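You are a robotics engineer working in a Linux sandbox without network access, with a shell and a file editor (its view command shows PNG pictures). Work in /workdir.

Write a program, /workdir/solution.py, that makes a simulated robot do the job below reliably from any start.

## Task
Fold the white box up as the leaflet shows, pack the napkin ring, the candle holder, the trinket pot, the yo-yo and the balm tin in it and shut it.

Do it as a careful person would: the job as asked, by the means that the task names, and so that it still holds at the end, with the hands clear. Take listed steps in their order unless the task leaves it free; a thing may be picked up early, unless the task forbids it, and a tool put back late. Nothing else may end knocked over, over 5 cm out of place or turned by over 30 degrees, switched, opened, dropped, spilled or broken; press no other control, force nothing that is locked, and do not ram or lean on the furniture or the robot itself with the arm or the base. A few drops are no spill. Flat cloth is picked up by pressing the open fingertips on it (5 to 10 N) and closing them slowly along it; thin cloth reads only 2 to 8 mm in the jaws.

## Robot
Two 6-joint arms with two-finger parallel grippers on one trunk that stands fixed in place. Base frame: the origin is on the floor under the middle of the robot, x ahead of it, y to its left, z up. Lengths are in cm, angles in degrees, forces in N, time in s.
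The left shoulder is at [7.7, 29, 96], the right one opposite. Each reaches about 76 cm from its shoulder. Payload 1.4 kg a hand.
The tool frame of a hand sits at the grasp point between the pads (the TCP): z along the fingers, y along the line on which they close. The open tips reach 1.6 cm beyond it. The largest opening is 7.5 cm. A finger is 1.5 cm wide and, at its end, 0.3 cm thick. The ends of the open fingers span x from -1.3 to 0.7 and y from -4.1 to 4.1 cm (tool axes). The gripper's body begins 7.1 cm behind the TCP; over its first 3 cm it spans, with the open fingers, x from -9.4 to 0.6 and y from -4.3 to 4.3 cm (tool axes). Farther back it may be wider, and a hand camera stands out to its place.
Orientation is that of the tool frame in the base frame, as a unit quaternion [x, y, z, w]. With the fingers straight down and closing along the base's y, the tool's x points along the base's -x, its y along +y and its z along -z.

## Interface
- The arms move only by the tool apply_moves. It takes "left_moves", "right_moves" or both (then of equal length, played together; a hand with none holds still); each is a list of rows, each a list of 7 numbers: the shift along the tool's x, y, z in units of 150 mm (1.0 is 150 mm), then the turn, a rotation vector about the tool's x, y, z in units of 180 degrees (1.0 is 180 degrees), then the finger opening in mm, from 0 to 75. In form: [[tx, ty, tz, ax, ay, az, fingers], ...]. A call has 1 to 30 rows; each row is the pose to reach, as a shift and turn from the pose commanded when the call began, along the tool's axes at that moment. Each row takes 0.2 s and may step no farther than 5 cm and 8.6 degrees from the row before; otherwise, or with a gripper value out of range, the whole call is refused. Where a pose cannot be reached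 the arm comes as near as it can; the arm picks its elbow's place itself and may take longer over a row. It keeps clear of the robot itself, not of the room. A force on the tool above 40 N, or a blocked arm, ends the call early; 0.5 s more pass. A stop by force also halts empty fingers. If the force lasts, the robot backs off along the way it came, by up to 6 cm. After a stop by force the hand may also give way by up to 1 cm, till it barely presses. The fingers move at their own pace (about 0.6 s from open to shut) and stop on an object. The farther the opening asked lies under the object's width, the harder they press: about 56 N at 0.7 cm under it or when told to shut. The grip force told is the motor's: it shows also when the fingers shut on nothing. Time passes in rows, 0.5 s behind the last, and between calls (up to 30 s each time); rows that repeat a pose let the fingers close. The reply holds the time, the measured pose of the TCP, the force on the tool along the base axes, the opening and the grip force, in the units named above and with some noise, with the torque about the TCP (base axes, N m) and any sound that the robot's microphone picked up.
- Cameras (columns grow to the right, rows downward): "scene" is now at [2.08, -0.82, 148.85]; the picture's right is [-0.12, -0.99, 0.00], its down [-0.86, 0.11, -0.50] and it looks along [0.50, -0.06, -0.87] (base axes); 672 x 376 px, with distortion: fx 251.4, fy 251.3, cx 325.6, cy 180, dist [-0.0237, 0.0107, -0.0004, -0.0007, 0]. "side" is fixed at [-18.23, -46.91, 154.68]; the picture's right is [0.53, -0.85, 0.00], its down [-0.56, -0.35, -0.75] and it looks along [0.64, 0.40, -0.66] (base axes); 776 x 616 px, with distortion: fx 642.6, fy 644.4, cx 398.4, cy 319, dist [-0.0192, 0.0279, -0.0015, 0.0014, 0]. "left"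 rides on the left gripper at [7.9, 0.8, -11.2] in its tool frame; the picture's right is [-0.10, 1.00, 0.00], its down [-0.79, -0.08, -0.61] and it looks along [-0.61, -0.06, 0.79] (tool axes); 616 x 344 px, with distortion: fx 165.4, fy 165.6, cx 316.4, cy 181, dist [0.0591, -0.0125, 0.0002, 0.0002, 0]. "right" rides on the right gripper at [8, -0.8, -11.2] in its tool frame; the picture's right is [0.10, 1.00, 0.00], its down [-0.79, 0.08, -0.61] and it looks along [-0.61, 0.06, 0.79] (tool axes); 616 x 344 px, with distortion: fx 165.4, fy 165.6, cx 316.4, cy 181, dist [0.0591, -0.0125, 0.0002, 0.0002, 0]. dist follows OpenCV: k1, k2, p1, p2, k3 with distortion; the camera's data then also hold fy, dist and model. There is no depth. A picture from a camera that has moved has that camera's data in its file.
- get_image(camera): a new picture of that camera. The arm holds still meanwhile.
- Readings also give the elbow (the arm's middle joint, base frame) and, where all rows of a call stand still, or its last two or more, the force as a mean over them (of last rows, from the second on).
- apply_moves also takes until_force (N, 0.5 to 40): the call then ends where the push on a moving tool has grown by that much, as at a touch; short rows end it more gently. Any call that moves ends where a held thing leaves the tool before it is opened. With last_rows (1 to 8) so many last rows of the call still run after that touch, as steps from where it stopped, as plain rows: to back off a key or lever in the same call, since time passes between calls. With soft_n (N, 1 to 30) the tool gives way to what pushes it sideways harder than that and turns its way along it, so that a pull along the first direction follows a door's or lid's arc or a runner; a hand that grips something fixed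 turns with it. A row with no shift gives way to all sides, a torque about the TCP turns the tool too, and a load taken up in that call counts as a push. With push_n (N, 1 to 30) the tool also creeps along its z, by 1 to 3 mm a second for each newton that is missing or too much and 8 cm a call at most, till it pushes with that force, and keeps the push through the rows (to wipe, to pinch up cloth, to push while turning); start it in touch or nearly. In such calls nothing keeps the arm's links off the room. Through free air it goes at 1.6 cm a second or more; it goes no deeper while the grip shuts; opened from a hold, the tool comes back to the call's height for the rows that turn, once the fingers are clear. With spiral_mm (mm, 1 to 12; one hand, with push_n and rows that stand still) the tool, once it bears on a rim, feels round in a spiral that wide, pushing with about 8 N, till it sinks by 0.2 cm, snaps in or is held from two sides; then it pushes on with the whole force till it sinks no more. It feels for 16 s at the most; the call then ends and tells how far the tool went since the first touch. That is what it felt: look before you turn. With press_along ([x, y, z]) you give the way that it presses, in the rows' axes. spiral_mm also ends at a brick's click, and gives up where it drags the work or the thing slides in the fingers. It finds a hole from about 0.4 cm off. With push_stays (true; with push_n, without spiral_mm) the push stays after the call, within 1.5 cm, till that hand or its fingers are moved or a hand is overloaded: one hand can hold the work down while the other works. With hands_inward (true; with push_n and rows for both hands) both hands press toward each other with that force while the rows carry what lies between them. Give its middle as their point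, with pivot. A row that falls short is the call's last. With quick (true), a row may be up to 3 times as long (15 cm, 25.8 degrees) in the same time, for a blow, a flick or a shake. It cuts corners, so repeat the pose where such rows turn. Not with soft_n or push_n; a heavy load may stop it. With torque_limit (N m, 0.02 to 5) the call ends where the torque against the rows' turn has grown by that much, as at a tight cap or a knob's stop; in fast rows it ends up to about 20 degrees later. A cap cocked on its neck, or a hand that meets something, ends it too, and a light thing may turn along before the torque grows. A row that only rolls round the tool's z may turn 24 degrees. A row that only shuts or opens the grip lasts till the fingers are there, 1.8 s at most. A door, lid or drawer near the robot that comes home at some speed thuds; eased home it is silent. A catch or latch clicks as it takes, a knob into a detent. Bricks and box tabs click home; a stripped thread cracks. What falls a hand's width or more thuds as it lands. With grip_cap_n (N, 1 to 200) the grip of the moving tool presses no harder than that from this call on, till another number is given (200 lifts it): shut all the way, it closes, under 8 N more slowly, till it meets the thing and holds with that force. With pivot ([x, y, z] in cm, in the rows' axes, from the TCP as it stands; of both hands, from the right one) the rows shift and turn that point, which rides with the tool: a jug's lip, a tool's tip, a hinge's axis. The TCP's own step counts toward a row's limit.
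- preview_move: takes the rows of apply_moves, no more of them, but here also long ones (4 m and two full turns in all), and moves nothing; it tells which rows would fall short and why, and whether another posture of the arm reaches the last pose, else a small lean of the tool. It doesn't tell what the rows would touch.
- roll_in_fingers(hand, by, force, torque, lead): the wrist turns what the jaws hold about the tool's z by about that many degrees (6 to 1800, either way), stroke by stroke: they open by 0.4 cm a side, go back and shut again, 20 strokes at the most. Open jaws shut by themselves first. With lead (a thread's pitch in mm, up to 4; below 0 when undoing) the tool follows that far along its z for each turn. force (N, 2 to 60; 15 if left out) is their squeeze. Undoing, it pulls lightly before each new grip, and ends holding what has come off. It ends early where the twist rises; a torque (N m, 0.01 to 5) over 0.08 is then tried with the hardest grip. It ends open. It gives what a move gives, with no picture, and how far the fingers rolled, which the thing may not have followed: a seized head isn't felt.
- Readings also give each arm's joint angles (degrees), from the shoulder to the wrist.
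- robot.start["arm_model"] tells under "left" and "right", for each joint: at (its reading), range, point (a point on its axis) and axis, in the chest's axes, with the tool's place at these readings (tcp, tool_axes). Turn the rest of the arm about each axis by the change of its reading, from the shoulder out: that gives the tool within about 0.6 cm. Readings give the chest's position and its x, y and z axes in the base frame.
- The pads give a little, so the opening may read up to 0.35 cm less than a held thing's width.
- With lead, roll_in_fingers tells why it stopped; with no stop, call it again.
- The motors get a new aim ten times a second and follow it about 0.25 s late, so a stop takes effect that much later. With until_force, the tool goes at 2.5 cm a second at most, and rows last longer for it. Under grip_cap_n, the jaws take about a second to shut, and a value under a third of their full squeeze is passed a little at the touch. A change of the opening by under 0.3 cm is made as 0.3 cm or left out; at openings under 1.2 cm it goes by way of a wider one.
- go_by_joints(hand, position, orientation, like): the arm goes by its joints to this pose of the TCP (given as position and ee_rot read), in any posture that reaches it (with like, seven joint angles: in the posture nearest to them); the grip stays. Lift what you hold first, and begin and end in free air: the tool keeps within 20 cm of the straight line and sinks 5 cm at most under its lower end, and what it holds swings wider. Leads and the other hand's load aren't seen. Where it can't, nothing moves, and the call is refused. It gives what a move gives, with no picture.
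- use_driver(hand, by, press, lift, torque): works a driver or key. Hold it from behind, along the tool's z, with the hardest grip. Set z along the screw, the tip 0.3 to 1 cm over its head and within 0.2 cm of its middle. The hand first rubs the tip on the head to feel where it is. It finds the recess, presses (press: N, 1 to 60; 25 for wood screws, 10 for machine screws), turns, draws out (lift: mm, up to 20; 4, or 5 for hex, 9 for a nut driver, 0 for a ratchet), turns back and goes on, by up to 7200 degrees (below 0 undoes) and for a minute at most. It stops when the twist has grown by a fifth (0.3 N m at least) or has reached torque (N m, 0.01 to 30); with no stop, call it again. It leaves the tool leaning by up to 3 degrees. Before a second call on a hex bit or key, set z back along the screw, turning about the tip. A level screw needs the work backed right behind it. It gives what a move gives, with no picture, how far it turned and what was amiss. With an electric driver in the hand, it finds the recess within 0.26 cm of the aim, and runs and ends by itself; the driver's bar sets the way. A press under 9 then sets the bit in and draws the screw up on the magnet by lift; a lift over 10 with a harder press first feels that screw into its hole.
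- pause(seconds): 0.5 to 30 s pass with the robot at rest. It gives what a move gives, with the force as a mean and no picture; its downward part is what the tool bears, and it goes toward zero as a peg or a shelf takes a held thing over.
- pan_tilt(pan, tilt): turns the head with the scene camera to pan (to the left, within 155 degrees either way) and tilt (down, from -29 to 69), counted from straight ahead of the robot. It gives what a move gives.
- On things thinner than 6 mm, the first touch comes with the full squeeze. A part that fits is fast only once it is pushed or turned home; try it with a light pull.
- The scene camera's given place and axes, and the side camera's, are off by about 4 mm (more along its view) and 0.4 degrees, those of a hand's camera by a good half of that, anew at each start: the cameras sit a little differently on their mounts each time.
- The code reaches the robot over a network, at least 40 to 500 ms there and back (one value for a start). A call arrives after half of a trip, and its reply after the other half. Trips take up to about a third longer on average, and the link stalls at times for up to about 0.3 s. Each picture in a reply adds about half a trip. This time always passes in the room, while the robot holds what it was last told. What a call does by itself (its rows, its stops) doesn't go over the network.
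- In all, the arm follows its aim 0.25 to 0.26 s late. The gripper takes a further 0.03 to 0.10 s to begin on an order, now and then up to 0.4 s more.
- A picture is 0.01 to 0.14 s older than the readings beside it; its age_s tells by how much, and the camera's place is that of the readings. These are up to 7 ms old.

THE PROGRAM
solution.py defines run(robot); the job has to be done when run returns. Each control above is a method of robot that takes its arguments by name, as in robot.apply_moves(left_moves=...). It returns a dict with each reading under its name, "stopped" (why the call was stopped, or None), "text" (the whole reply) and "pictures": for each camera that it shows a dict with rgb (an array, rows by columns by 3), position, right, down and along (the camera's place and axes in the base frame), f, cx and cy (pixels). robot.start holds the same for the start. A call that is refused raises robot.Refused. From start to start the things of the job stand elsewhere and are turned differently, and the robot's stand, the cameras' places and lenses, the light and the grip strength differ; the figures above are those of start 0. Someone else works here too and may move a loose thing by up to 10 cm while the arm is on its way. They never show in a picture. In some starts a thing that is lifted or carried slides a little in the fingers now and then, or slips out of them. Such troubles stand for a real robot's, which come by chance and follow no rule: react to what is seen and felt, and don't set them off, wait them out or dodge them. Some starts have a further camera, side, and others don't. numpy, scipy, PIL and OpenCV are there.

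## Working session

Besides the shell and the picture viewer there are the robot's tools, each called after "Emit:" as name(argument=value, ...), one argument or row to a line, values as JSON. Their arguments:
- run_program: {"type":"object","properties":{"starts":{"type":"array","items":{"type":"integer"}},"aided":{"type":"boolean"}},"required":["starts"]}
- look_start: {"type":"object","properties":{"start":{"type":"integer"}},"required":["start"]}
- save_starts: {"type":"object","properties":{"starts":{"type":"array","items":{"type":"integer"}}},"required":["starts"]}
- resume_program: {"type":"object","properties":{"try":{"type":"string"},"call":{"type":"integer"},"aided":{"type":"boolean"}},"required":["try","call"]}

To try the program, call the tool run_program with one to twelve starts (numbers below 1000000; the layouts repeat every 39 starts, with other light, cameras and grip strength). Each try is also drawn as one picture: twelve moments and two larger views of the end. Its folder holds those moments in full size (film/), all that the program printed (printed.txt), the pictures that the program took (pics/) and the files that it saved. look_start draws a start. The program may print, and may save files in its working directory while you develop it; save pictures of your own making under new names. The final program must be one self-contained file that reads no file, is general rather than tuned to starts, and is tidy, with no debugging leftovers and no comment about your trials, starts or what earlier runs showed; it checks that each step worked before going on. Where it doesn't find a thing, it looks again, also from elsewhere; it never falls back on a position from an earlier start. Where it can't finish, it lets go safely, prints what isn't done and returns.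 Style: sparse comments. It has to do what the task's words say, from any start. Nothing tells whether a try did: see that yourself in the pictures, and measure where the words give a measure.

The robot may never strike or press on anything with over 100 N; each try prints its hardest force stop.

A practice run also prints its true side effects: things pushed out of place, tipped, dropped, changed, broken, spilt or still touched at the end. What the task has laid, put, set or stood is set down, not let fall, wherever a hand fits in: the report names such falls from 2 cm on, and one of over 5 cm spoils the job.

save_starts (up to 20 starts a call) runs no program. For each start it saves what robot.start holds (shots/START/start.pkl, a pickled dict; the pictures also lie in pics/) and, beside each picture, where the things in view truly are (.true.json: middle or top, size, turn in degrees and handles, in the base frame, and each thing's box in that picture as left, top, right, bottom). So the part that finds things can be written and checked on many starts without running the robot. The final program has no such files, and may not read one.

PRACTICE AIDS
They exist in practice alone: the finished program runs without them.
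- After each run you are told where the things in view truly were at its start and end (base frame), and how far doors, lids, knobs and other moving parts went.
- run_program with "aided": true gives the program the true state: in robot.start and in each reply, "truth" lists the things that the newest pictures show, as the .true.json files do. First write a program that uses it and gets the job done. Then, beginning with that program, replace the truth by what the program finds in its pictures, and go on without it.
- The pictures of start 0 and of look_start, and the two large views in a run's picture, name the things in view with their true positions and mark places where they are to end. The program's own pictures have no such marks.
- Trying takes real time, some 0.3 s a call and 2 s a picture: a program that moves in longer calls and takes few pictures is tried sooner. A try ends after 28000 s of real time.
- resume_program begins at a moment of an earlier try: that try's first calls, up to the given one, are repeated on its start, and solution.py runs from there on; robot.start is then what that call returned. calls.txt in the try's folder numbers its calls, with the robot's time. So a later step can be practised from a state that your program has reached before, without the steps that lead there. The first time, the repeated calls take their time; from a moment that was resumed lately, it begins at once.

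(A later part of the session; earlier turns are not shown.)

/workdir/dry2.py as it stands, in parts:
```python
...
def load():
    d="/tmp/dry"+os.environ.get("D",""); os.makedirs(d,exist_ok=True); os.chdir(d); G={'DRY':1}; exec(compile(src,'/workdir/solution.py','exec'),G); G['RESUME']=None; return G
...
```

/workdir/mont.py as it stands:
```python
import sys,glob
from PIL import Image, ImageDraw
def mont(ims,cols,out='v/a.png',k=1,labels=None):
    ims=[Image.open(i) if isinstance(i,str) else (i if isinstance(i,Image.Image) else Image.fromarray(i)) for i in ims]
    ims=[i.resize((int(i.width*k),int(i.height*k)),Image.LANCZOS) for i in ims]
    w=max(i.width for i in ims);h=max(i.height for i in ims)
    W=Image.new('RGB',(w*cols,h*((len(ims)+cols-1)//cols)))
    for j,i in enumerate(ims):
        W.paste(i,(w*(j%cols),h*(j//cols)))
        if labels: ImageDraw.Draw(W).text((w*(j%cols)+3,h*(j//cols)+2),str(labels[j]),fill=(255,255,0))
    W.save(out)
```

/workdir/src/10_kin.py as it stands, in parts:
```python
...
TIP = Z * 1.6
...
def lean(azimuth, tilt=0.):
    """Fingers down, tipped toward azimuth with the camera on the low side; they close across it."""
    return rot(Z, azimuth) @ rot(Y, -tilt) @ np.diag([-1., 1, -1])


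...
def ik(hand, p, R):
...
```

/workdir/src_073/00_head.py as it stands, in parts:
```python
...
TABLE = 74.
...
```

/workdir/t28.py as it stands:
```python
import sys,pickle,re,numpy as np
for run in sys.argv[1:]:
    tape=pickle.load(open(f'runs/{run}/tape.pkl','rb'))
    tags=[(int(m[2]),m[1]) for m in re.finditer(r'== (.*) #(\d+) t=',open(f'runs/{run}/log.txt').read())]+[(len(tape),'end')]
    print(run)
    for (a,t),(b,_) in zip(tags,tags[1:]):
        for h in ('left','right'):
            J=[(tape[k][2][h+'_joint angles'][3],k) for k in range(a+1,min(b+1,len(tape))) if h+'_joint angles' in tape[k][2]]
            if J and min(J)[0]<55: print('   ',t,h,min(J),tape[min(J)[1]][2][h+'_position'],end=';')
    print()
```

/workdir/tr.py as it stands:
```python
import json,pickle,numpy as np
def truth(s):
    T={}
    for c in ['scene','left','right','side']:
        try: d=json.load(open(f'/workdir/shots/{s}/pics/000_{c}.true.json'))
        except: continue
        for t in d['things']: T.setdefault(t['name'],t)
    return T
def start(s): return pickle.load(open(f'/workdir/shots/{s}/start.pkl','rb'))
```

```bash
cd /workdir && sed -n '168,182p;440,456p;496,510p' runs/074_start132/log.txt | cut -c1-170; echo; sed -n '186,204p' runs/074_start151/log.txt | cut -c1-170;  grep "==" runs/074_start132/log.txt | cut -c4-40 | paste - - - -
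```

```text
   #229 look l 0.99/122 moved 0.50 [36.69 17.74] 1.9 err [-0.11  0.14] -0.1
     shut side L 4.4 | l [-10.6   -0.04  -0.12] e[-0.63 -0.04 -0.26] F[-0.7, -1.1, 10.7] w4.81 8.7 
     15 side L 22.8 | l [-10.36  -0.04   0.72] e[-0.7  -0.04 -0.2 ] F[-3.3, 0.4, 10.9] w4.78 7.8 
     30 side L 34.3 | l [-10.01  -0.02   1.39] e[-0.59 -0.02 -0.12] F[-4.9, 0.3, 9.6] w4.65 9.6 
     44 side L 47.9 | l [-9.53 -0.02  1.87] e[-0.46 -0.02 -0.1 ] F[-7.3, 1.8, 9.8] w4.65 9.7 
     reckoned 22 side L 19.4 | l [-11.18   0.01   7.23] e[-0.1   0.01 -0.05] F[1.5, -1.9, -2.0] w7.5 0.1 
== steady right 4.0 -2.0 #240 t=374 real=503
   #242 look r 0.99/164 moved 0.43 [36.35 17.8 ] 2.2 err [-0.25  0.2 ] 0.2
     holds | r [ 3.26 -2.36 -0.02] e[-0.74 -0.36 -0.77] F[-1.6, -6.2, 26.8] w0.0 25.7 
== sweep side L #245 t=384 real=513
  !! left hand out of reach, approached as far as the arm can row 5 (row 5: the arm would meet the other arm; short by 1.4 cm and 1.0 degrees)
  FAILED Blocked('left hand out of reach, approached as far as the arm can')
  !! right hand out of reach, approached as far as the arm can row 1 (row 1: the arm would meet the other arm; short by 2.0 cm and 4.0 degrees)
   #259 look s 1.00/301 moved 2.61 [35.44 15.87] 0.3 err [-0.06  0.07] 0.3
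== drag 37.2 18.0 #259 t=405 real=538
   #661 look l 0.93/198 moved 0.27 [37.17 -1.26] 0.0 err [-0.03  0.24] 0.0
     shut flap 0.2 | l [-0.12 29.99 -0.22] e[-0.12  0.09 -0.38] F[-1.2, 2.2, 18.1] w4.12 14.3 
     15 flap 18.6 | l [-0.13 29.79  0.47] e[-0.13  0.1  -0.36] F[-0.9, 1.5, 17.6] w4.07 10.6 
     30 flap 33.6 | l [-0.15 29.53  1.  ] e[-0.15  0.05 -0.33] F[0.7, 1.9, 15.3] w3.98 7.9 
     44 flap 47.4 | l [-0.21 29.19  1.41] e[-0.21  0.01 -0.32] F[1.4, 0.9, 17.1] w3.91 11.5 
     reckoned 18 flap 19.1 | l [-0.04 31.49  7.3 ] e[-0.04  0.05  0.02] F[0.5, -0.3, -1.0] w7.5 0.1 
== tow 34.7 -1.5 #670 t=1066 real=1299
   #674 look r 0.94/214 moved 0.72 [37.08 -1.7 ] 1.1 err [-0.02 -0.3 ] 0.1
     pinched front 89.6 rim 84.9 inner 95.6 | r [-2.37 -7.56  3.58] e[-0.07 -0.01 -0.02] F[-1.0, -2.1, 3.4] w0.92 14.9 
   #678 look s 1.00/230 moved 0.26 [37.07 -1.49] 1.2 err [-0.03  0.11] 0.2
     towed front 89.6 rim 84.8 inner 95.6 | r [-1.87 -7.72  3.62] e[0.45 0.04 0.02] F[3.7, 2.0, -0.2] w0.92 14.8 
   #680 look s 0.96/226 moved 0.82 [35.46 -1.62] -0.2 err [0.06 0.08] -0.2
  !! right hand out of reach, approached as far as the arm can row 1 (row 1: the arm would meet the robot's body; short by 0.8 cm and 0.0 degrees)
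  FAILED Blocked('right hand out of reach, approached as far as the arm can')
   #690 look s 0.95/271 moved 0.01 [35.46 -1.63] -0.2 err [0.06 0.07] 0.8
== pry wing R #690 t=1092 real=1332
   #693 look l 0.98/155 moved 0.26 [35.37 -1.46] -0.5 err [-0.03  0.24] 0.5
     168 est 168 f 13.6 wing L 168.1 | l [-3.69 22.52  1.09] e[0.56 0.02 0.06] F[0.9, -1.7, 3.2] w0.0 41.1 
     174 est 172 f 13.9 wing L 172.0 | l [-3.69 22.52  0.81] e[0.46 0.02 0.08] F[-3.2, 0.2, 12.8] w0.0 40.9 
     scan wing L 92 support 33
   #765 look l 0.87/132 moved 0.18 [36.84 -1.3 ] 0.9 err [-0.26  0.1 ] -0.1 | wing L 93 (93.9)
== tow 34.7 -1.5 #765 t=1216 real=1499
   #770 look r 0.91/252 moved 0.42 [37.13 -1.61] 1.0 err [ 0.03 -0.21] -0.0
     pinched front 89.6 rim 81.4 inner 99.0 | r [-2.37 -7.63  3.56] e[-0.07 -0.08 -0.04] F[0.1, 1.6, 5.9] w0.92 16.9 
   #774 look s 0.98/260 moved 0.27 [37.08 -1.43] 1.3 err [-0.02  0.07] 0.3
     towed front 89.6 rim 81.4 inner 99.0 | r [-1.95 -7.58  3.63] e[0.34 0.14 0.03] F[3.6, 1.6, 0.1] w0.92 17.5 
   #776 look s 0.92/227 moved 0.78 [35.39 -1.5 ] -0.3 err [0.09 0.1 ] 0.7
  !! right hand out of reach, approached as far as the arm can row 1 (row 1: the arm would meet the robot's body; short by 0.5 cm and 1.0 degrees)
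  FAILED Blocked('right hand out of reach, approached as far as the arm can')
   #786 look s 0.95/284 moved 0.02 [35.4 -1.5] -0.4 err [0.1 0.1] 0.6
== steady right -4.0 16.0 #788 t=1250 real=1538
   #790 look r 0.94/106 moved 0.31 [35.11 -1.47] -0.5 err [-0.19  0.13] 0.5

   #265 look r 0.96/154 moved 0.23 [39.45 20.49] 0.2 err [0.25 0.39] -0.8
     holds | r [-2.96 -2.86  0.01] e[ 0.04 -0.36 -0.72] F[-4.8, -7.8, 27.5] w0.0 43.0 
== sweep side R #268 t=482 real=582
  poor look ('left',) 0.98 56 [0.02 0.08 0.2 ]
     scan side R 16 support 64
   #271 look s l 0.98/181 moved 0.21 [39.6  20.43] 0.4 err [0.3  0.23] 0.4 | side R 18 (19.4)
     31 est 33 f 6.1 side R 26.9 | l [12.27 -0.02  1.67] e[-0.2  -0.02 -0.13] F[-0.8, 0.0, 0.8] w0.0 43.1 
     44 est 44 f 8.0 side R 39.2 | l [11.63  0.09  2.58] e[-0.13  0.09 -0.2 ] F[-4.7, 0.0, -0.3] w0.0 44.2 
     57 est 53 f 8.0 side R 48.4 | l [11.04  0.1   3.23] e[ 0.18  0.1  -0.35] F[0.7, 0.5, -1.4] w0.0 43.7 
     70 est 65 f 8.0 side R 61.5 | l [10.07  0.07  3.9 ] e[ 0.26  0.07 -0.3 ] F[-3.3, 0.4, 0.1] w0.0 43.2 
     83 est 84 f 8.0 side R 80.2 | l [ 8.5  -0.07  4.4 ] e[-0.18 -0.07 -0.09] F[9.5, 0.6, 2.2] w0.0 44.0 
     96 est 95 f 8.3 side R 91.9 | l [ 7.59 -0.14  4.09] e[-0.06 -0.14 -0.26] F[9.1, 0.7, 0.1] w0.0 43.3 
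     109 est 113 f 8.9 side R 111.9 | l [ 6.38 -0.11  3.84] e[-0.43 -0.11 -0.27] F[8.5, 1.0, 1.0] w0.0 43.1 
     122 est 127 f 9.6 side R 126.3 | l [ 5.53 -0.09  3.42] e[-0.46 -0.09 -0.4 ] F[7.9, 0.4, 0.4] w0.0 43.6 
     135 est 136 f 10.3 side R 135.4 | l [ 5.05 -0.05  3.  ] e[-0.2  -0.05 -0.36] F[7.3, 0.2, 3.0] w0.0 43.6 
     148 est 141 f 11.0 side R 139.6 | l [ 4.85 -0.07  2.73] e[ 0.2  -0.07 -0.01] F[6.8, 1.6, 6.8] w0.0 43.6 
  !! left hand out of reach, approached as far as the arm can row 2 (row 2: the arm would meet the other arm; short by 0.5 cm and 1.0 degrees)
  FAILED Blocked('left hand out of reach, approached as far as the arm can')
  poor look ('scene',) 0.36 85 [0.01 0.01 0.22]
survey #0 t=0 real=0	learn left #4 t=6 real=12	learn right #18 t=27 real=39	pick candle holder right -25 -37 #34 
shift candle holder to [ 28.5 -26. ] 	pick napkin ring right -34 -37 #46 t=	shift napkin ring to [ 28.5 -11. ] #5	pick yo-yo right 47 22 #58 t=94 real=
pick yo-yo right 35 22 #68 t=107 real	shift yo-yo to [40.5 -8. ] #73 t=119 	drag 37.2 18.0 #83 t=133 real=171	learn right #105 t=158 real=210
learn left #119 t=183 real=242	pry inner #139 t=216 real=289	drag 34.7 18.0 #160 t=254 real=343	pry side R #180 t=277 real=380
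drag 37.2 18.0 #202 t=316 real=431	pry side L #216 t=333 real=453	steady right 4.0 -2.0 #240 t=374 real	sweep side L #245 t=384 real=513
drag 37.2 18.0 #259 t=405 real=538	steady right 4.0 -4.4 #274 t=426 real	sweep side L #279 t=435 real=571	drag 34.7 18.0 #303 t=467 real=614
steady right -3.0 -2.5 #321 t=495 rea	sweep side R #326 t=504 real=652	drag 37.2 18.0 #350 t=536 real=699	steady right 0 -5.5 #369 t=567 real=7
ear back ear L #374 t=577 real=744	drag 34.7 18.0 #385 t=595 real=771	steady right 0 -5.5 #403 t=625 real=8	ear back ear R #408 t=635 real=811
drag 37.2 18.0 #419 t=653 real=835	steady left 0 3.7 #435 t=680 real=861	ear front ear L #442 t=690 real=870	drag 34.7 18.0 #453 t=709 real=891
steady left 0 3.7 #469 t=735 real=913	ear front ear R #476 t=745 real=922	drag 38.7 18.0 #487 t=764 real=949	steady left 0 3.7 #510 t=797 real=989
ease side R #520 t=809 real=1001	ease side L #528 t=819 real=1015	front #528 t=819 real=1015	seat #540 t=844 real=1046
tow 38.7 8.0 #559 t=875 real=1083	pick balm tin right 21 33 #572 t=894 	pack balm tin #577 t=903 real=1116	pick yo-yo right 33 33 #587 t=921 rea
pack yo-yo #592 t=931 real=1148	pick candle holder right 55 21 #602 t	pack candle holder #607 t=959 real=11	pick napkin ring right 55 21 #617 t=9
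pack napkin ring #622 t=987 real=1205	pick trinket pot right 27 27 #632 t=1	pack trinket pot #637 t=1013 real=123	tow 37.2 -1.5 #645 t=1025 real=1246
pry flap #659 t=1046 real=1272	tow 34.7 -1.5 #670 t=1066 real=1299	pry wing R #690 t=1092 real=1332	tow 37.2 -1.5 #702 t=1115 real=1362
pry wing L #716 t=1137 real=1387	steady right 3.0 17.0 #738 t=1176 rea	sweep wing L #743 t=1185 real=1450	tow 34.7 -1.5 #765 t=1216 real=1499
steady right -4.0 16.0 #788 t=1250 re	sweep wing R #793 t=1260 real=1548	tow 37.2 -1.5 #814 t=1289 real=1591	steady right -4.0 16.0 #828 t=1311 re
sweep flap #833 t=1319 real=1625	steady right -0.3000000000000003 0.59	lift #856 t=1349 real=1669	raise #865 t=1367 real=1700
over #870 t=1380 real=1729	tuck #882 t=1401 real=1768	press #894 t=1426 real=1812	
```

```bash
cd /workdir && for s in 149 127 153; do sed -n '43,56p' runs/074_start$s/log.txt | cut -c1-150; echo; done
```

```text
   #43 down balm tin [38.  -5.5 74. ] 0.00 err [-0.4  0.1] in box [ -2.17 -35.7    1.  ] tilt 0
== pick napkin ring right 88 10 #46 t=82 real=106
   #48 right napkin ring [25.22  0.48 74.  ] 0.57 err [-0.18 -0.02] in box [-14.33 -28.06   0.9 ] tilt 0
     gripped | r [-14.22 -28.56   0.86] e[-0.04 -0.07 -0.14] F[-0.5, -0.6, 0.0] w0.07 0.1 
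  FAILED Moved('the napkin ring is not in the fingers')
   #58 look s 1.00/291 moved 0.01 [36.09 30.41] 6.5 err [-0.11  0.31] -0.5
   #59 scene balm tin [38.48 -5.5  74.  ] 0.88 err [0.18 0.1 ] in box [ -2.27 -35.69   0.8 ] tilt 0
   #59 scene yo-yo [58.66 -4.74 74.  ] 0.81 err [-0.34  0.36] in box [ 18.34 -37.72   1.  ] tilt 0
   #59 scene candle holder [ 33.74 -13.66  74.  ] 0.80 err [0.24 0.24] in box [ -8.04 -43.34   0.9 ] tilt 0
   #59 scene napkin ring [27.66 -8.24 74.  ] 0.60 err [-0.14  0.36] in box [-13.05 -37.39   0.9 ] tilt 0
   #59 scene trinket pot [45.58  1.   74.  ] 0.66 err [-0.42  0.3 ] in box [  6.14 -30.38   1.  ] tilt 0
== pick trinket pot right 38 22 #59 t=107 real=131
   #61 right trinket pot [45.46  0.56 74.  ] 0.77 err [-0.54 -0.14] in box [  6.14 -30.38   1.  ] tilt 0
     gripped | r [  5.9  -30.69   1.03] e[-0.03  0.03 -0.17] F[-2.2, -0.4, 2.2] w4.34 16.1 

   #43 down candle holder [34.5 -8.5 74. ] 0.00 err [-0.2  0.1] in box [-18.92 -30.83   1.  ] tilt 0
== pick napkin ring right 32 22 #46 t=81 real=98
   #48 right napkin ring [45.38 -5.26 74.  ] 0.54 err [-0.42 -0.36] in box [ -7.27 -29.73   0.9 ] tilt 0
     gripped | r [ -7.73 -30.21   0.98] e[ 0.14  0.02 -0.02] F[-0.8, 0.0, 1.2] w0.0 43.2 
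  FAILED Moved('the napkin ring is not in the fingers')
   #58 look s 1.00/300 moved 0.01 [46.09 25.96] 13.3 err [-0.11  0.26] 0.3
   #59 scene balm tin [ 55.14 -11.74  74.  ] 0.84 err [0.24 0.06] in box [  0.04 -38.5    0.8 ] tilt 0
   #59 scene yo-yo [59.34  0.76 74.  ] 0.88 err [-0.36  0.06] in box [  7.53 -27.4    1.  ] tilt 0
   #59 scene candle holder [34.98 -8.74 74.  ] 0.65 err [ 0.28 -0.04] in box [-18.94 -30.93   0.9 ] tilt 0
   #59 scene napkin ring [50.92  3.76 74.  ] 0.60 err [-0.08  0.16] in box [ -0.29 -22.61   0.9 ] tilt 0
   #59 scene trinket pot [ 45.32 -13.16  74.  ] 0.81 err [-0.38  0.14] in box [ -9.26 -37.89   1.  ] tilt 0
== pick yo-yo right 30 40 #59 t=103 real=123
   #61 right yo-yo [59.22  0.72 74.  ] 0.84 err [-0.48  0.02] in box [  7.53 -27.4    1.  ] tilt 0
     gripped | r [  7.16 -27.41   1.07] e[ 0.19  0.18 -0.03] F[0.5, -0.7, 1.2] w4.9 15.3 

   #43 down napkin ring [ 33.5 -15.   74. ] 0.00 err [-0.6 -0.7] in box [-11.95 -36.68   0.9 ] tilt 1
== pick trinket pot right 42 22 #48 t=97 real=122
   #50 right trinket pot [32.2  -6.44 74.  ] 0.80 err [-0.3  -0.24] in box [-12.12 -28.43   1.  ] tilt 0
     gripped | r [-12.21 -28.83   1.12] e[ 0.16  0.   -0.08] F[-0.5, -0.2, 1.4] w0.0 22.3 
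  FAILED Moved('the trinket pot is not in the fingers')
   #60 look s 1.00/300 moved 0.02 [39.6  24.06] 9.5 err [0.1  0.16] -0.5
   #61 scene balm tin [24.58  0.   74.  ] 0.51 err [0.38 0.2 ] in box [-19.25 -21.08   0.8 ] tilt 0
   #61 scene yo-yo [ 26.58 -20.32  74.  ] 0.87 err [-0.02  0.18] in box [-20.41 -41.49   1.  ] tilt 0
   #61 scene candle holder [ 42.08 -16.42  74.  ] 0.60 err [ 0.38 -0.02] in box [ -4.83 -40.07   0.9 ] tilt 0
   #61 scene napkin ring [ 34.08 -14.16  74.  ] 0.69 err [-0.02  0.14] in box [-11.95 -36.68   0.9 ] tilt 0
   #61 scene trinket pot [ 26.42 -10.66  74.  ] 0.79 err [-0.08  0.14] in box [-18.83 -31.92   1.  ] tilt 0
== pick balm tin right 148 40 #61 t=122 real=148
   #63 right balm tin [23.66 -0.12 74.  ] 0.45 err [-0.54  0.08] in box [-19.25 -21.08   0.8 ] tilt 0
     gripped | r [-19.68 -21.1    0.86] e[ 0.05  0.1  -0.04] F[-1.7, -0.9, 1.9] w4.65 15.4 
```

```bash
cd /workdir && cat > t29.py <<'EOF'
from vs import *
F=pickle.load(open('truefit.pkl','rb'))
def J(h,e,p,R):
    q=ik(h,p-R@TIP-e[6:9],R); t=ik(h,p-R@TIP,R)
    return (np.nan if q is None else (q-e[:6])[2]),(np.nan if t is None else t[2])
for k in (34,25,0,7,15):
  e=F[k,'right'][0]; print(k,e[:9].round(1))
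  for nm,(x,y,z,az,t) in (('sideL',(4,-2,.6,78,40)),('earR',(7.5,-3.8,3.3,86,44)),('earR2',(4.5,-3.8,7.5,86,44))):
    print('  ',nm,*[np.round(J('right',e,np.array([39+x,by+y,TABLE+z]),lean(az,t))) for by in (16,17,18,19,20,21,22)])
EOF
python3 t29.py; python3 t28.py 074_start124 074_start149 074_start142 | tr ';' '\n' | grep -v pick
```

```text
34 [-0.1  0.7 -0.6 -8.5  1.3 -0.2 -4.1 -0.3  1. ]
   sideL [62. 77.] [58. 74.] [54. 71.] [49. 67.] [44. 63.] [37. 59.] [26. 55.]
   earR [50. 70.] [46. 67.] [41. 64.] [35. 60.] [25. 57.] [nan 53.] [nan 48.]
   earR2 [63. 78.] [60. 75.] [56. 72.] [52. 69.] [48. 66.] [43. 63.] [36. 59.]
25 [-0.2  0.7  0.1 -4.5  0.3  0.1 -1.8 -0.2  0.7]
   sideL [70. 77.] [67. 74.] [63. 71.] [60. 67.] [55. 63.] [51. 59.] [45. 55.]
   earR [62. 70.] [58. 67.] [55. 64.] [51. 60.] [46. 57.] [41. 53.] [34. 48.]
   earR2 [72. 78.] [69. 75.] [66. 72.] [62. 69.] [59. 66.] [55. 63.] [51. 59.]
0 [ 0.2  0.7  0.1 -3.4  0.6 -4.4 -1.4  0.1  0.7]
   sideL [73. 77.] [70. 74.] [66. 71.] [63. 67.] [59. 63.] [54. 59.] [49. 55.]
   earR [65. 70.] [62. 67.] [58. 64.] [55. 60.] [50. 57.] [46. 53.] [40. 48.]
   earR2 [74. 78.] [71. 75.] [68. 72.] [65. 69.] [62. 66.] [58. 63.] [54. 59.]
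7 [-0.7  0.5  0.5  0.  -1.6 -4.   0.  -0.1  0.3]
   sideL [76. 77.] [73. 74.] [70. 71.] [66. 67.] [63. 63.] [59. 59.] [54. 55.]
   earR [69. 70.] [66. 67.] [63. 64.] [60. 60.] [56. 57.] [52. 53.] [47. 48.]
   earR2 [77. 78.] [75. 75.] [72. 72.] [69. 69.] [66. 66.] [62. 63.] [59. 59.]
15 [ 0.3 -0.2  0.9  6.5 -0.5  2.7  3.1 -0.6 -0.1]
   sideL [83. 77.] [80. 74.] [77. 71.] [74. 67.] [70. 63.] [67. 59.] [63. 55.]
   earR [78. 70.] [75. 67.] [72. 64.] [69. 60.] [66. 57.] [63. 53.] [59. 48.]
   earR2 [85. 78.] [82. 75.] [79. 72.] [77. 69.] [74. 66.] [71. 63.] [67. 59.]
074_start124
    ear front ear R right (50.3, 324) [46.04, 17.25, 79.21]
    ease side R right (50.4, 335) [46.1, 17.81, 80.04]
    tow 39.0 11.0 right (52.7, 376) [36.36, 14.52, 82.62]
    pack yo-yo right (32.4, 411) [40.7, 10.6, 84.35]
    pack napkin ring right (34.6, 441) [38.14, 7.6, 84.7]
    steady right 3.0 17.0 right (54.8, 528) [41.31, 15.81, 77.46]

074_start149
    ear front ear R right (52.9, 343) [46.05, 16.8, 79.25]
    tow 39.0 11.0 right (53.2, 391) [35.75, 14.41, 82.15]
    pack yo-yo right (35.4, 426) [41.01, 10.12, 84.85]
    pack napkin ring right (37.8, 456) [38.1, 7.29, 85.13]

074_start142
    learn right right (51.5, 28) [41.17, 8.45, 85.19]
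    learn right right (52.8, 143) [41.43, 7.58, 86.59]
    ear front ear R right (47.9, 355) [47.56, 13.9, 78.16]
    ease side R right (48.7, 366) [47.72, 14.34, 78.78]
    pack yo-yo right (42.2, 448) [40.7, 6.22, 84.11]
    pack napkin ring right (44.5, 478) [38.13, 3.17, 84.52]
    steady right 3.0 17.0 right (47.2, 564) [42.26, 14.14, 76.98]
    sweep wing L right (48.4, 574) [41.83, 13.71, 75.03]
    steady right -4.0 16.0 right (48.3, 589) [42.08, 14.14, 75.68]
```

```bash
cd /workdir && cp -r src src_074 && wc -l src/* && cat src/80_main.py
```

```text
   33 src/00_head.py
   79 src/10_kin.py
   84 src/20_box.py
  281 src/30_see.py
   79 src/35_room.py
  144 src/40_arm.py
  160 src/50_rig.py
  230 src/60_hands.py
  262 src/70_fold.py
  182 src/74_pack.py
  161 src/77_close.py
  222 src/80_main.py
   51 src/99_dev.py
 1968 total


# ---------------------------------------------------------------- the job

# for work at the box's near side, far side and front: its least x, and its least distance from the leaflet
NEAR, FAR, FRONT = (38.2, 14), (37.4, 16.5), (38.2, 12.5)
SHUTTING_Y = -1.5
# panel: the side of the box that the hands need room on, where the left hand waits, where the right one holds
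SWEEPS = {'side L': (NEAR, (-11, 8, 0, lean(-85, 30)), (4, -2, 78, 40)), 'side R': (FAR, (11, 10, 0, lean(-90, 30)), (-3, -2.5, 72, 38)),
          'wing L': (NEAR, (-11, 28, 0, lean(-85, 30)), (3, 17, 72, 29)), 'wing R': (FAR, (11, 30, 0, lean(-90, 30)), (-4, 16, 76, 31)),
          'flap': (NEAR, (0, 36, 0, lean(-45, 25)), (-4, 16, 76, 31))}


class Job(Closer):
    def __init__(self, robot):
        super().__init__(robot)
        self.room, self.folding_y, self.loose = None, 18., {}
        self.locked = self.lid_touched = False
        self.things, self.packed, self.carried = {}, {}, None

    def survey(self):
        DEV.step('survey')  #D
        self.park(*self.arms)
        for pan, tilt in ((10, 60), (25, 55), (-5, 55)):
            self.call('pan_tilt', pan=pan, tilt=tilt)
            view = self.view('scene')
            if self.find_box(view, places(42, 15, 21, 33, 1.5), np.arange(-180, 180, 6)):
                break
        else:
            raise Failed('I cannot find the box')
        self.note_place(view)
        self.room = Room(view, self.box)
        self.learn_arm(self.left, 4)
        self.learn_arm(self.right, 5)
        self.room = Room(self.view('scene'), self.box)
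        self.folding_y = self.within_reach(np.clip(self.room.right + 43, 18, 21), 'side L')

    def within_reach(self, y, name):
        """Lessen the box's y till the right hand can hold it for this fold with a bent elbow."""
        *at, azimuth, tilt = SWEEPS[name][2]
        for y in y - np.arange(0, 5, .5):
            if self.right.bend(np.array([39 + at[0], y + at[1], TABLE]), lean(azimuth, tilt)) > 47:
                break
        return y

    def span(self, y, side):
        """The range of x in which the box leaves the hands room between the robot and the leaflet."""
        leaflet = self.room.far[abs(self.room.ys - y) < 9].min()
        high = min(41, leaflet - side[1])
        return min(side[0], high - 1.6), high

    def station(self, y, side, work_y=0):
        low, high = self.span(y + work_y, side)
        askew = 4 if self.locked or self.box.a['front'] < 20 else 14
        for _ in range(3):
            if low < self.box.c[0] < high and abs(self.box.c[1] - y) < 1.5 and abs(self.box.yaw) < askew:
                return
            (self.tow if self.locked else self.drag)(max(low + .8, high - 2), y)
        raise Failed('the box does not slide into place')

    def clear_things(self):
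        """Get the things out of the blank's way, and to where the right hand can take them."""
        y = self.folding_y
        first, last, _ = self.route(self.span(y, NEAR)[0] + .8, y)

        def clear(feet):
            aside = feet[:, 1] < y - np.interp(feet[:, 0], [26, 28, 39, 42], [27.5, 26.2, 26.2, 24.5])
            return aside & (np.min([box.distance(feet) for box in first + last], 0) > 4.2)

        def anywhere(feet):
            return (self.box.distance(feet) > 4.2) & (np.min([np.linalg.norm(feet - p, axis=1) for p in self.things.values()], 0) > 5)

        self.locate(list(THINGS))
        for _ in range(14):
            amiss = [name for name, foot in sorted(self.things.items(), key=lambda item: item[1][1])
                     if not clear(foot[None] - Y * .7)[0] or not self.best_grip(name, foot, [self.right], [TILTS[name]])]
            if not amiss:
                return
            if not any(self.shift(name, fits) for fits in (clear, anywhere) for name in amiss):
                break
        self.folding_y = min(21, y + 1)
        raise Failed(f'I cannot get the {amiss[0]} out of the way')

    def lay_out(self):
        self.clear_things()
        self.station(self.folding_y, NEAR)
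        self.park(*self.arms)
        self.look('scene')
        self.note_place(self.view('scene'))
        self.learn_arm(self.right, 4)
        self.learn_arm(self.left, 6)

    def station_for(self, name):
        side = FAR if name.endswith('R') else NEAR
        if name == 'flap' or 'wing' in name:
            self.station(self.within_reach(SHUTTING_Y, 'wing L'), side, 22)
        else:
            self.station(self.folding_y, side)

    def crease(self, name):
        if self.box.a[name] < LEAST_PRY[name]:
            self.station_for(name)
            self.park(self.right)
            self.pry(name)

    def fold(self, name, peak, least, hardest=28):
        for more in (0, 4, 7, 9):
            if self.box.a[name] < least:
                self.crease(name)
                self.station_for(name)
                self.hover(self.left, *self.box.pose(*SWEEPS[name][1]))
                self.steady(self.right, *np.subtract(SWEEPS[name][2], np.multiply([0, 1.2, 8, 0], self.crowded)))
                self.sweep(name, peak + more, hardest + more)
        if self.box.a[name] < least - 5:
            raise Failed(f'the {name} springs back')

    def turn_in(self, name):
        for gap in (1.6, 1.3, 1.2):
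            if self.box.a[name] < 77:
                self.station_for(name)
                if 'back' in name:
                    self.hover(self.left, *self.box.pose(0, 12, 0, lean(-75, 44)))
                    self.steady(self.right, 0, -5.5, 85, 35)
                else:
                    self.hover(self.right, *self.box.pose(0, -16, 0, lean(90, 44)))
                    self.steady(self.left, 0, 3.7, -88, 31)
                self.fold_ear(self.left if 'back' in name else self.right, name, gap)
        if self.box.a[name] < 70:
            raise Failed(f'the {name} springs back')

    def lock_front(self):
        if not self.locked:
            if self.box.a['front'] < 20:
                self.crease('inner')
            self.station(self.folding_y, FRONT)
            self.hover(self.right, *self.box.pose(0, -16, 0, lean(90, 44)), height=11)
            self.steady(self.left, 0, 3.7, -88, 31)
            self.look_at_sides()
            self.ease_out('side R')
            self.ease_out('side L')
            self.roll_front()
            self.seat_tabs()

    def put_in(self, name):
        self.station(self.folding_y - 10, FRONT)
        self.park(self.left)
        if name not in self.things:
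            if self.look_inside(name):
                return
            self.locate([name])
        self.pack(name)

    def shut(self):
        box = self.box
        if self.lid_touched:
            self.find_lid()
        if box.a['back'] + box.a['lid'] < 163:
            self.station(SHUTTING_Y, NEAR, 22)
            self.hover(self.left, *box.pose(0, 36, 0, roll(-37, 25)), height=11)
            if box.a['back'] + box.a['lid'] < 112:
                x, y, z = max(((*p[:2], p[2] + THINGS[name][1]) for name, p in self.packed.items()),
                              key=lambda top: 5 * top[2] - math.hypot(*top[:2]))
                self.steady(self.right, x, y, 88, 42, force=18, z=z)
            self.lid_touched = True
            if box.a['back'] < 35:
                self.lift_lid()
            self.raise_lid()
            self.bring_lid_over()
            self.tuck()
        self.press_shut()
        self.find_lid()
        if box.a['back'] < 82 or box.a['back'] + box.a['lid'] < 176:
            raise Failed('the lid does not stay shut')
        self.park(self.right)

    def let_go(self):
        if self.carried:
            (arm, p, R), self.carried = self.carried, None
            self.rise(arm, 8)
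            arm.swing(*self.above(arm, p, R, 8))
            arm.to(p, step=1, hold=2)
        self.withdraw()

    def attempt(self, step, *arguments):
        """Do a step; where it goes wrong, let go, look at the box anew and begin it again."""
        self.loose, self.crowded = {}, 0
        for count in range(7):
            try:
                if count:
                    self.let_go()
                if count and self.room and not self.lid_touched:
                    self.look('scene', loose={name: (low, max(110, high)) for name, (low, high) in self.loose.items()})
                return step(*arguments)
            except Failed as why:
                log('  FAILED', repr(why))  #D
                DEV.failed()  #D
                reason = why
        raise reason

    def run(self):
        steps = [('find the box', self.survey), ('make room', self.clear_things), ('lay the blank out', self.lay_out)]
        steps += [(f'crease the {name}', self.crease, name) for name in ('inner', 'side R', 'side L')]
        steps += [(f'fold up the {name}', self.fold, name, 159, 82, 20) for name in ('side L', 'side R')]
        steps += [(f'turn in the {name}', self.turn_in, name) for name in EAR_AZIMUTHS]
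        steps += [('lock the front wall', self.lock_front)]
        steps += [(f'pack the {name}', self.put_in, name) for name in THINGS]
        steps += [(f'crease the {name}', self.crease, name) for name in ('flap', 'wing R', 'wing L')]
        steps += [(f'fold in the {name}', self.fold, name, 174, 88) for name in ('wing L', 'wing R')]
        steps += [('fold in the flap', self.fold, 'flap', 100, 42), ('shut the lid', self.shut)]
        for k, (_, step, *arguments) in enumerate(steps):
            try:
                self.attempt(step, *arguments)
            except Failed as why:
                print(f'Stopped because {why}. Not done: ' + '; '.join(text for text, *_ in steps[k:]))
                with contextlib.suppress(Failed):
                    self.let_go()
                return
        print('The box is folded, packed and shut.')


def run(robot):
    Job(robot).run()
```

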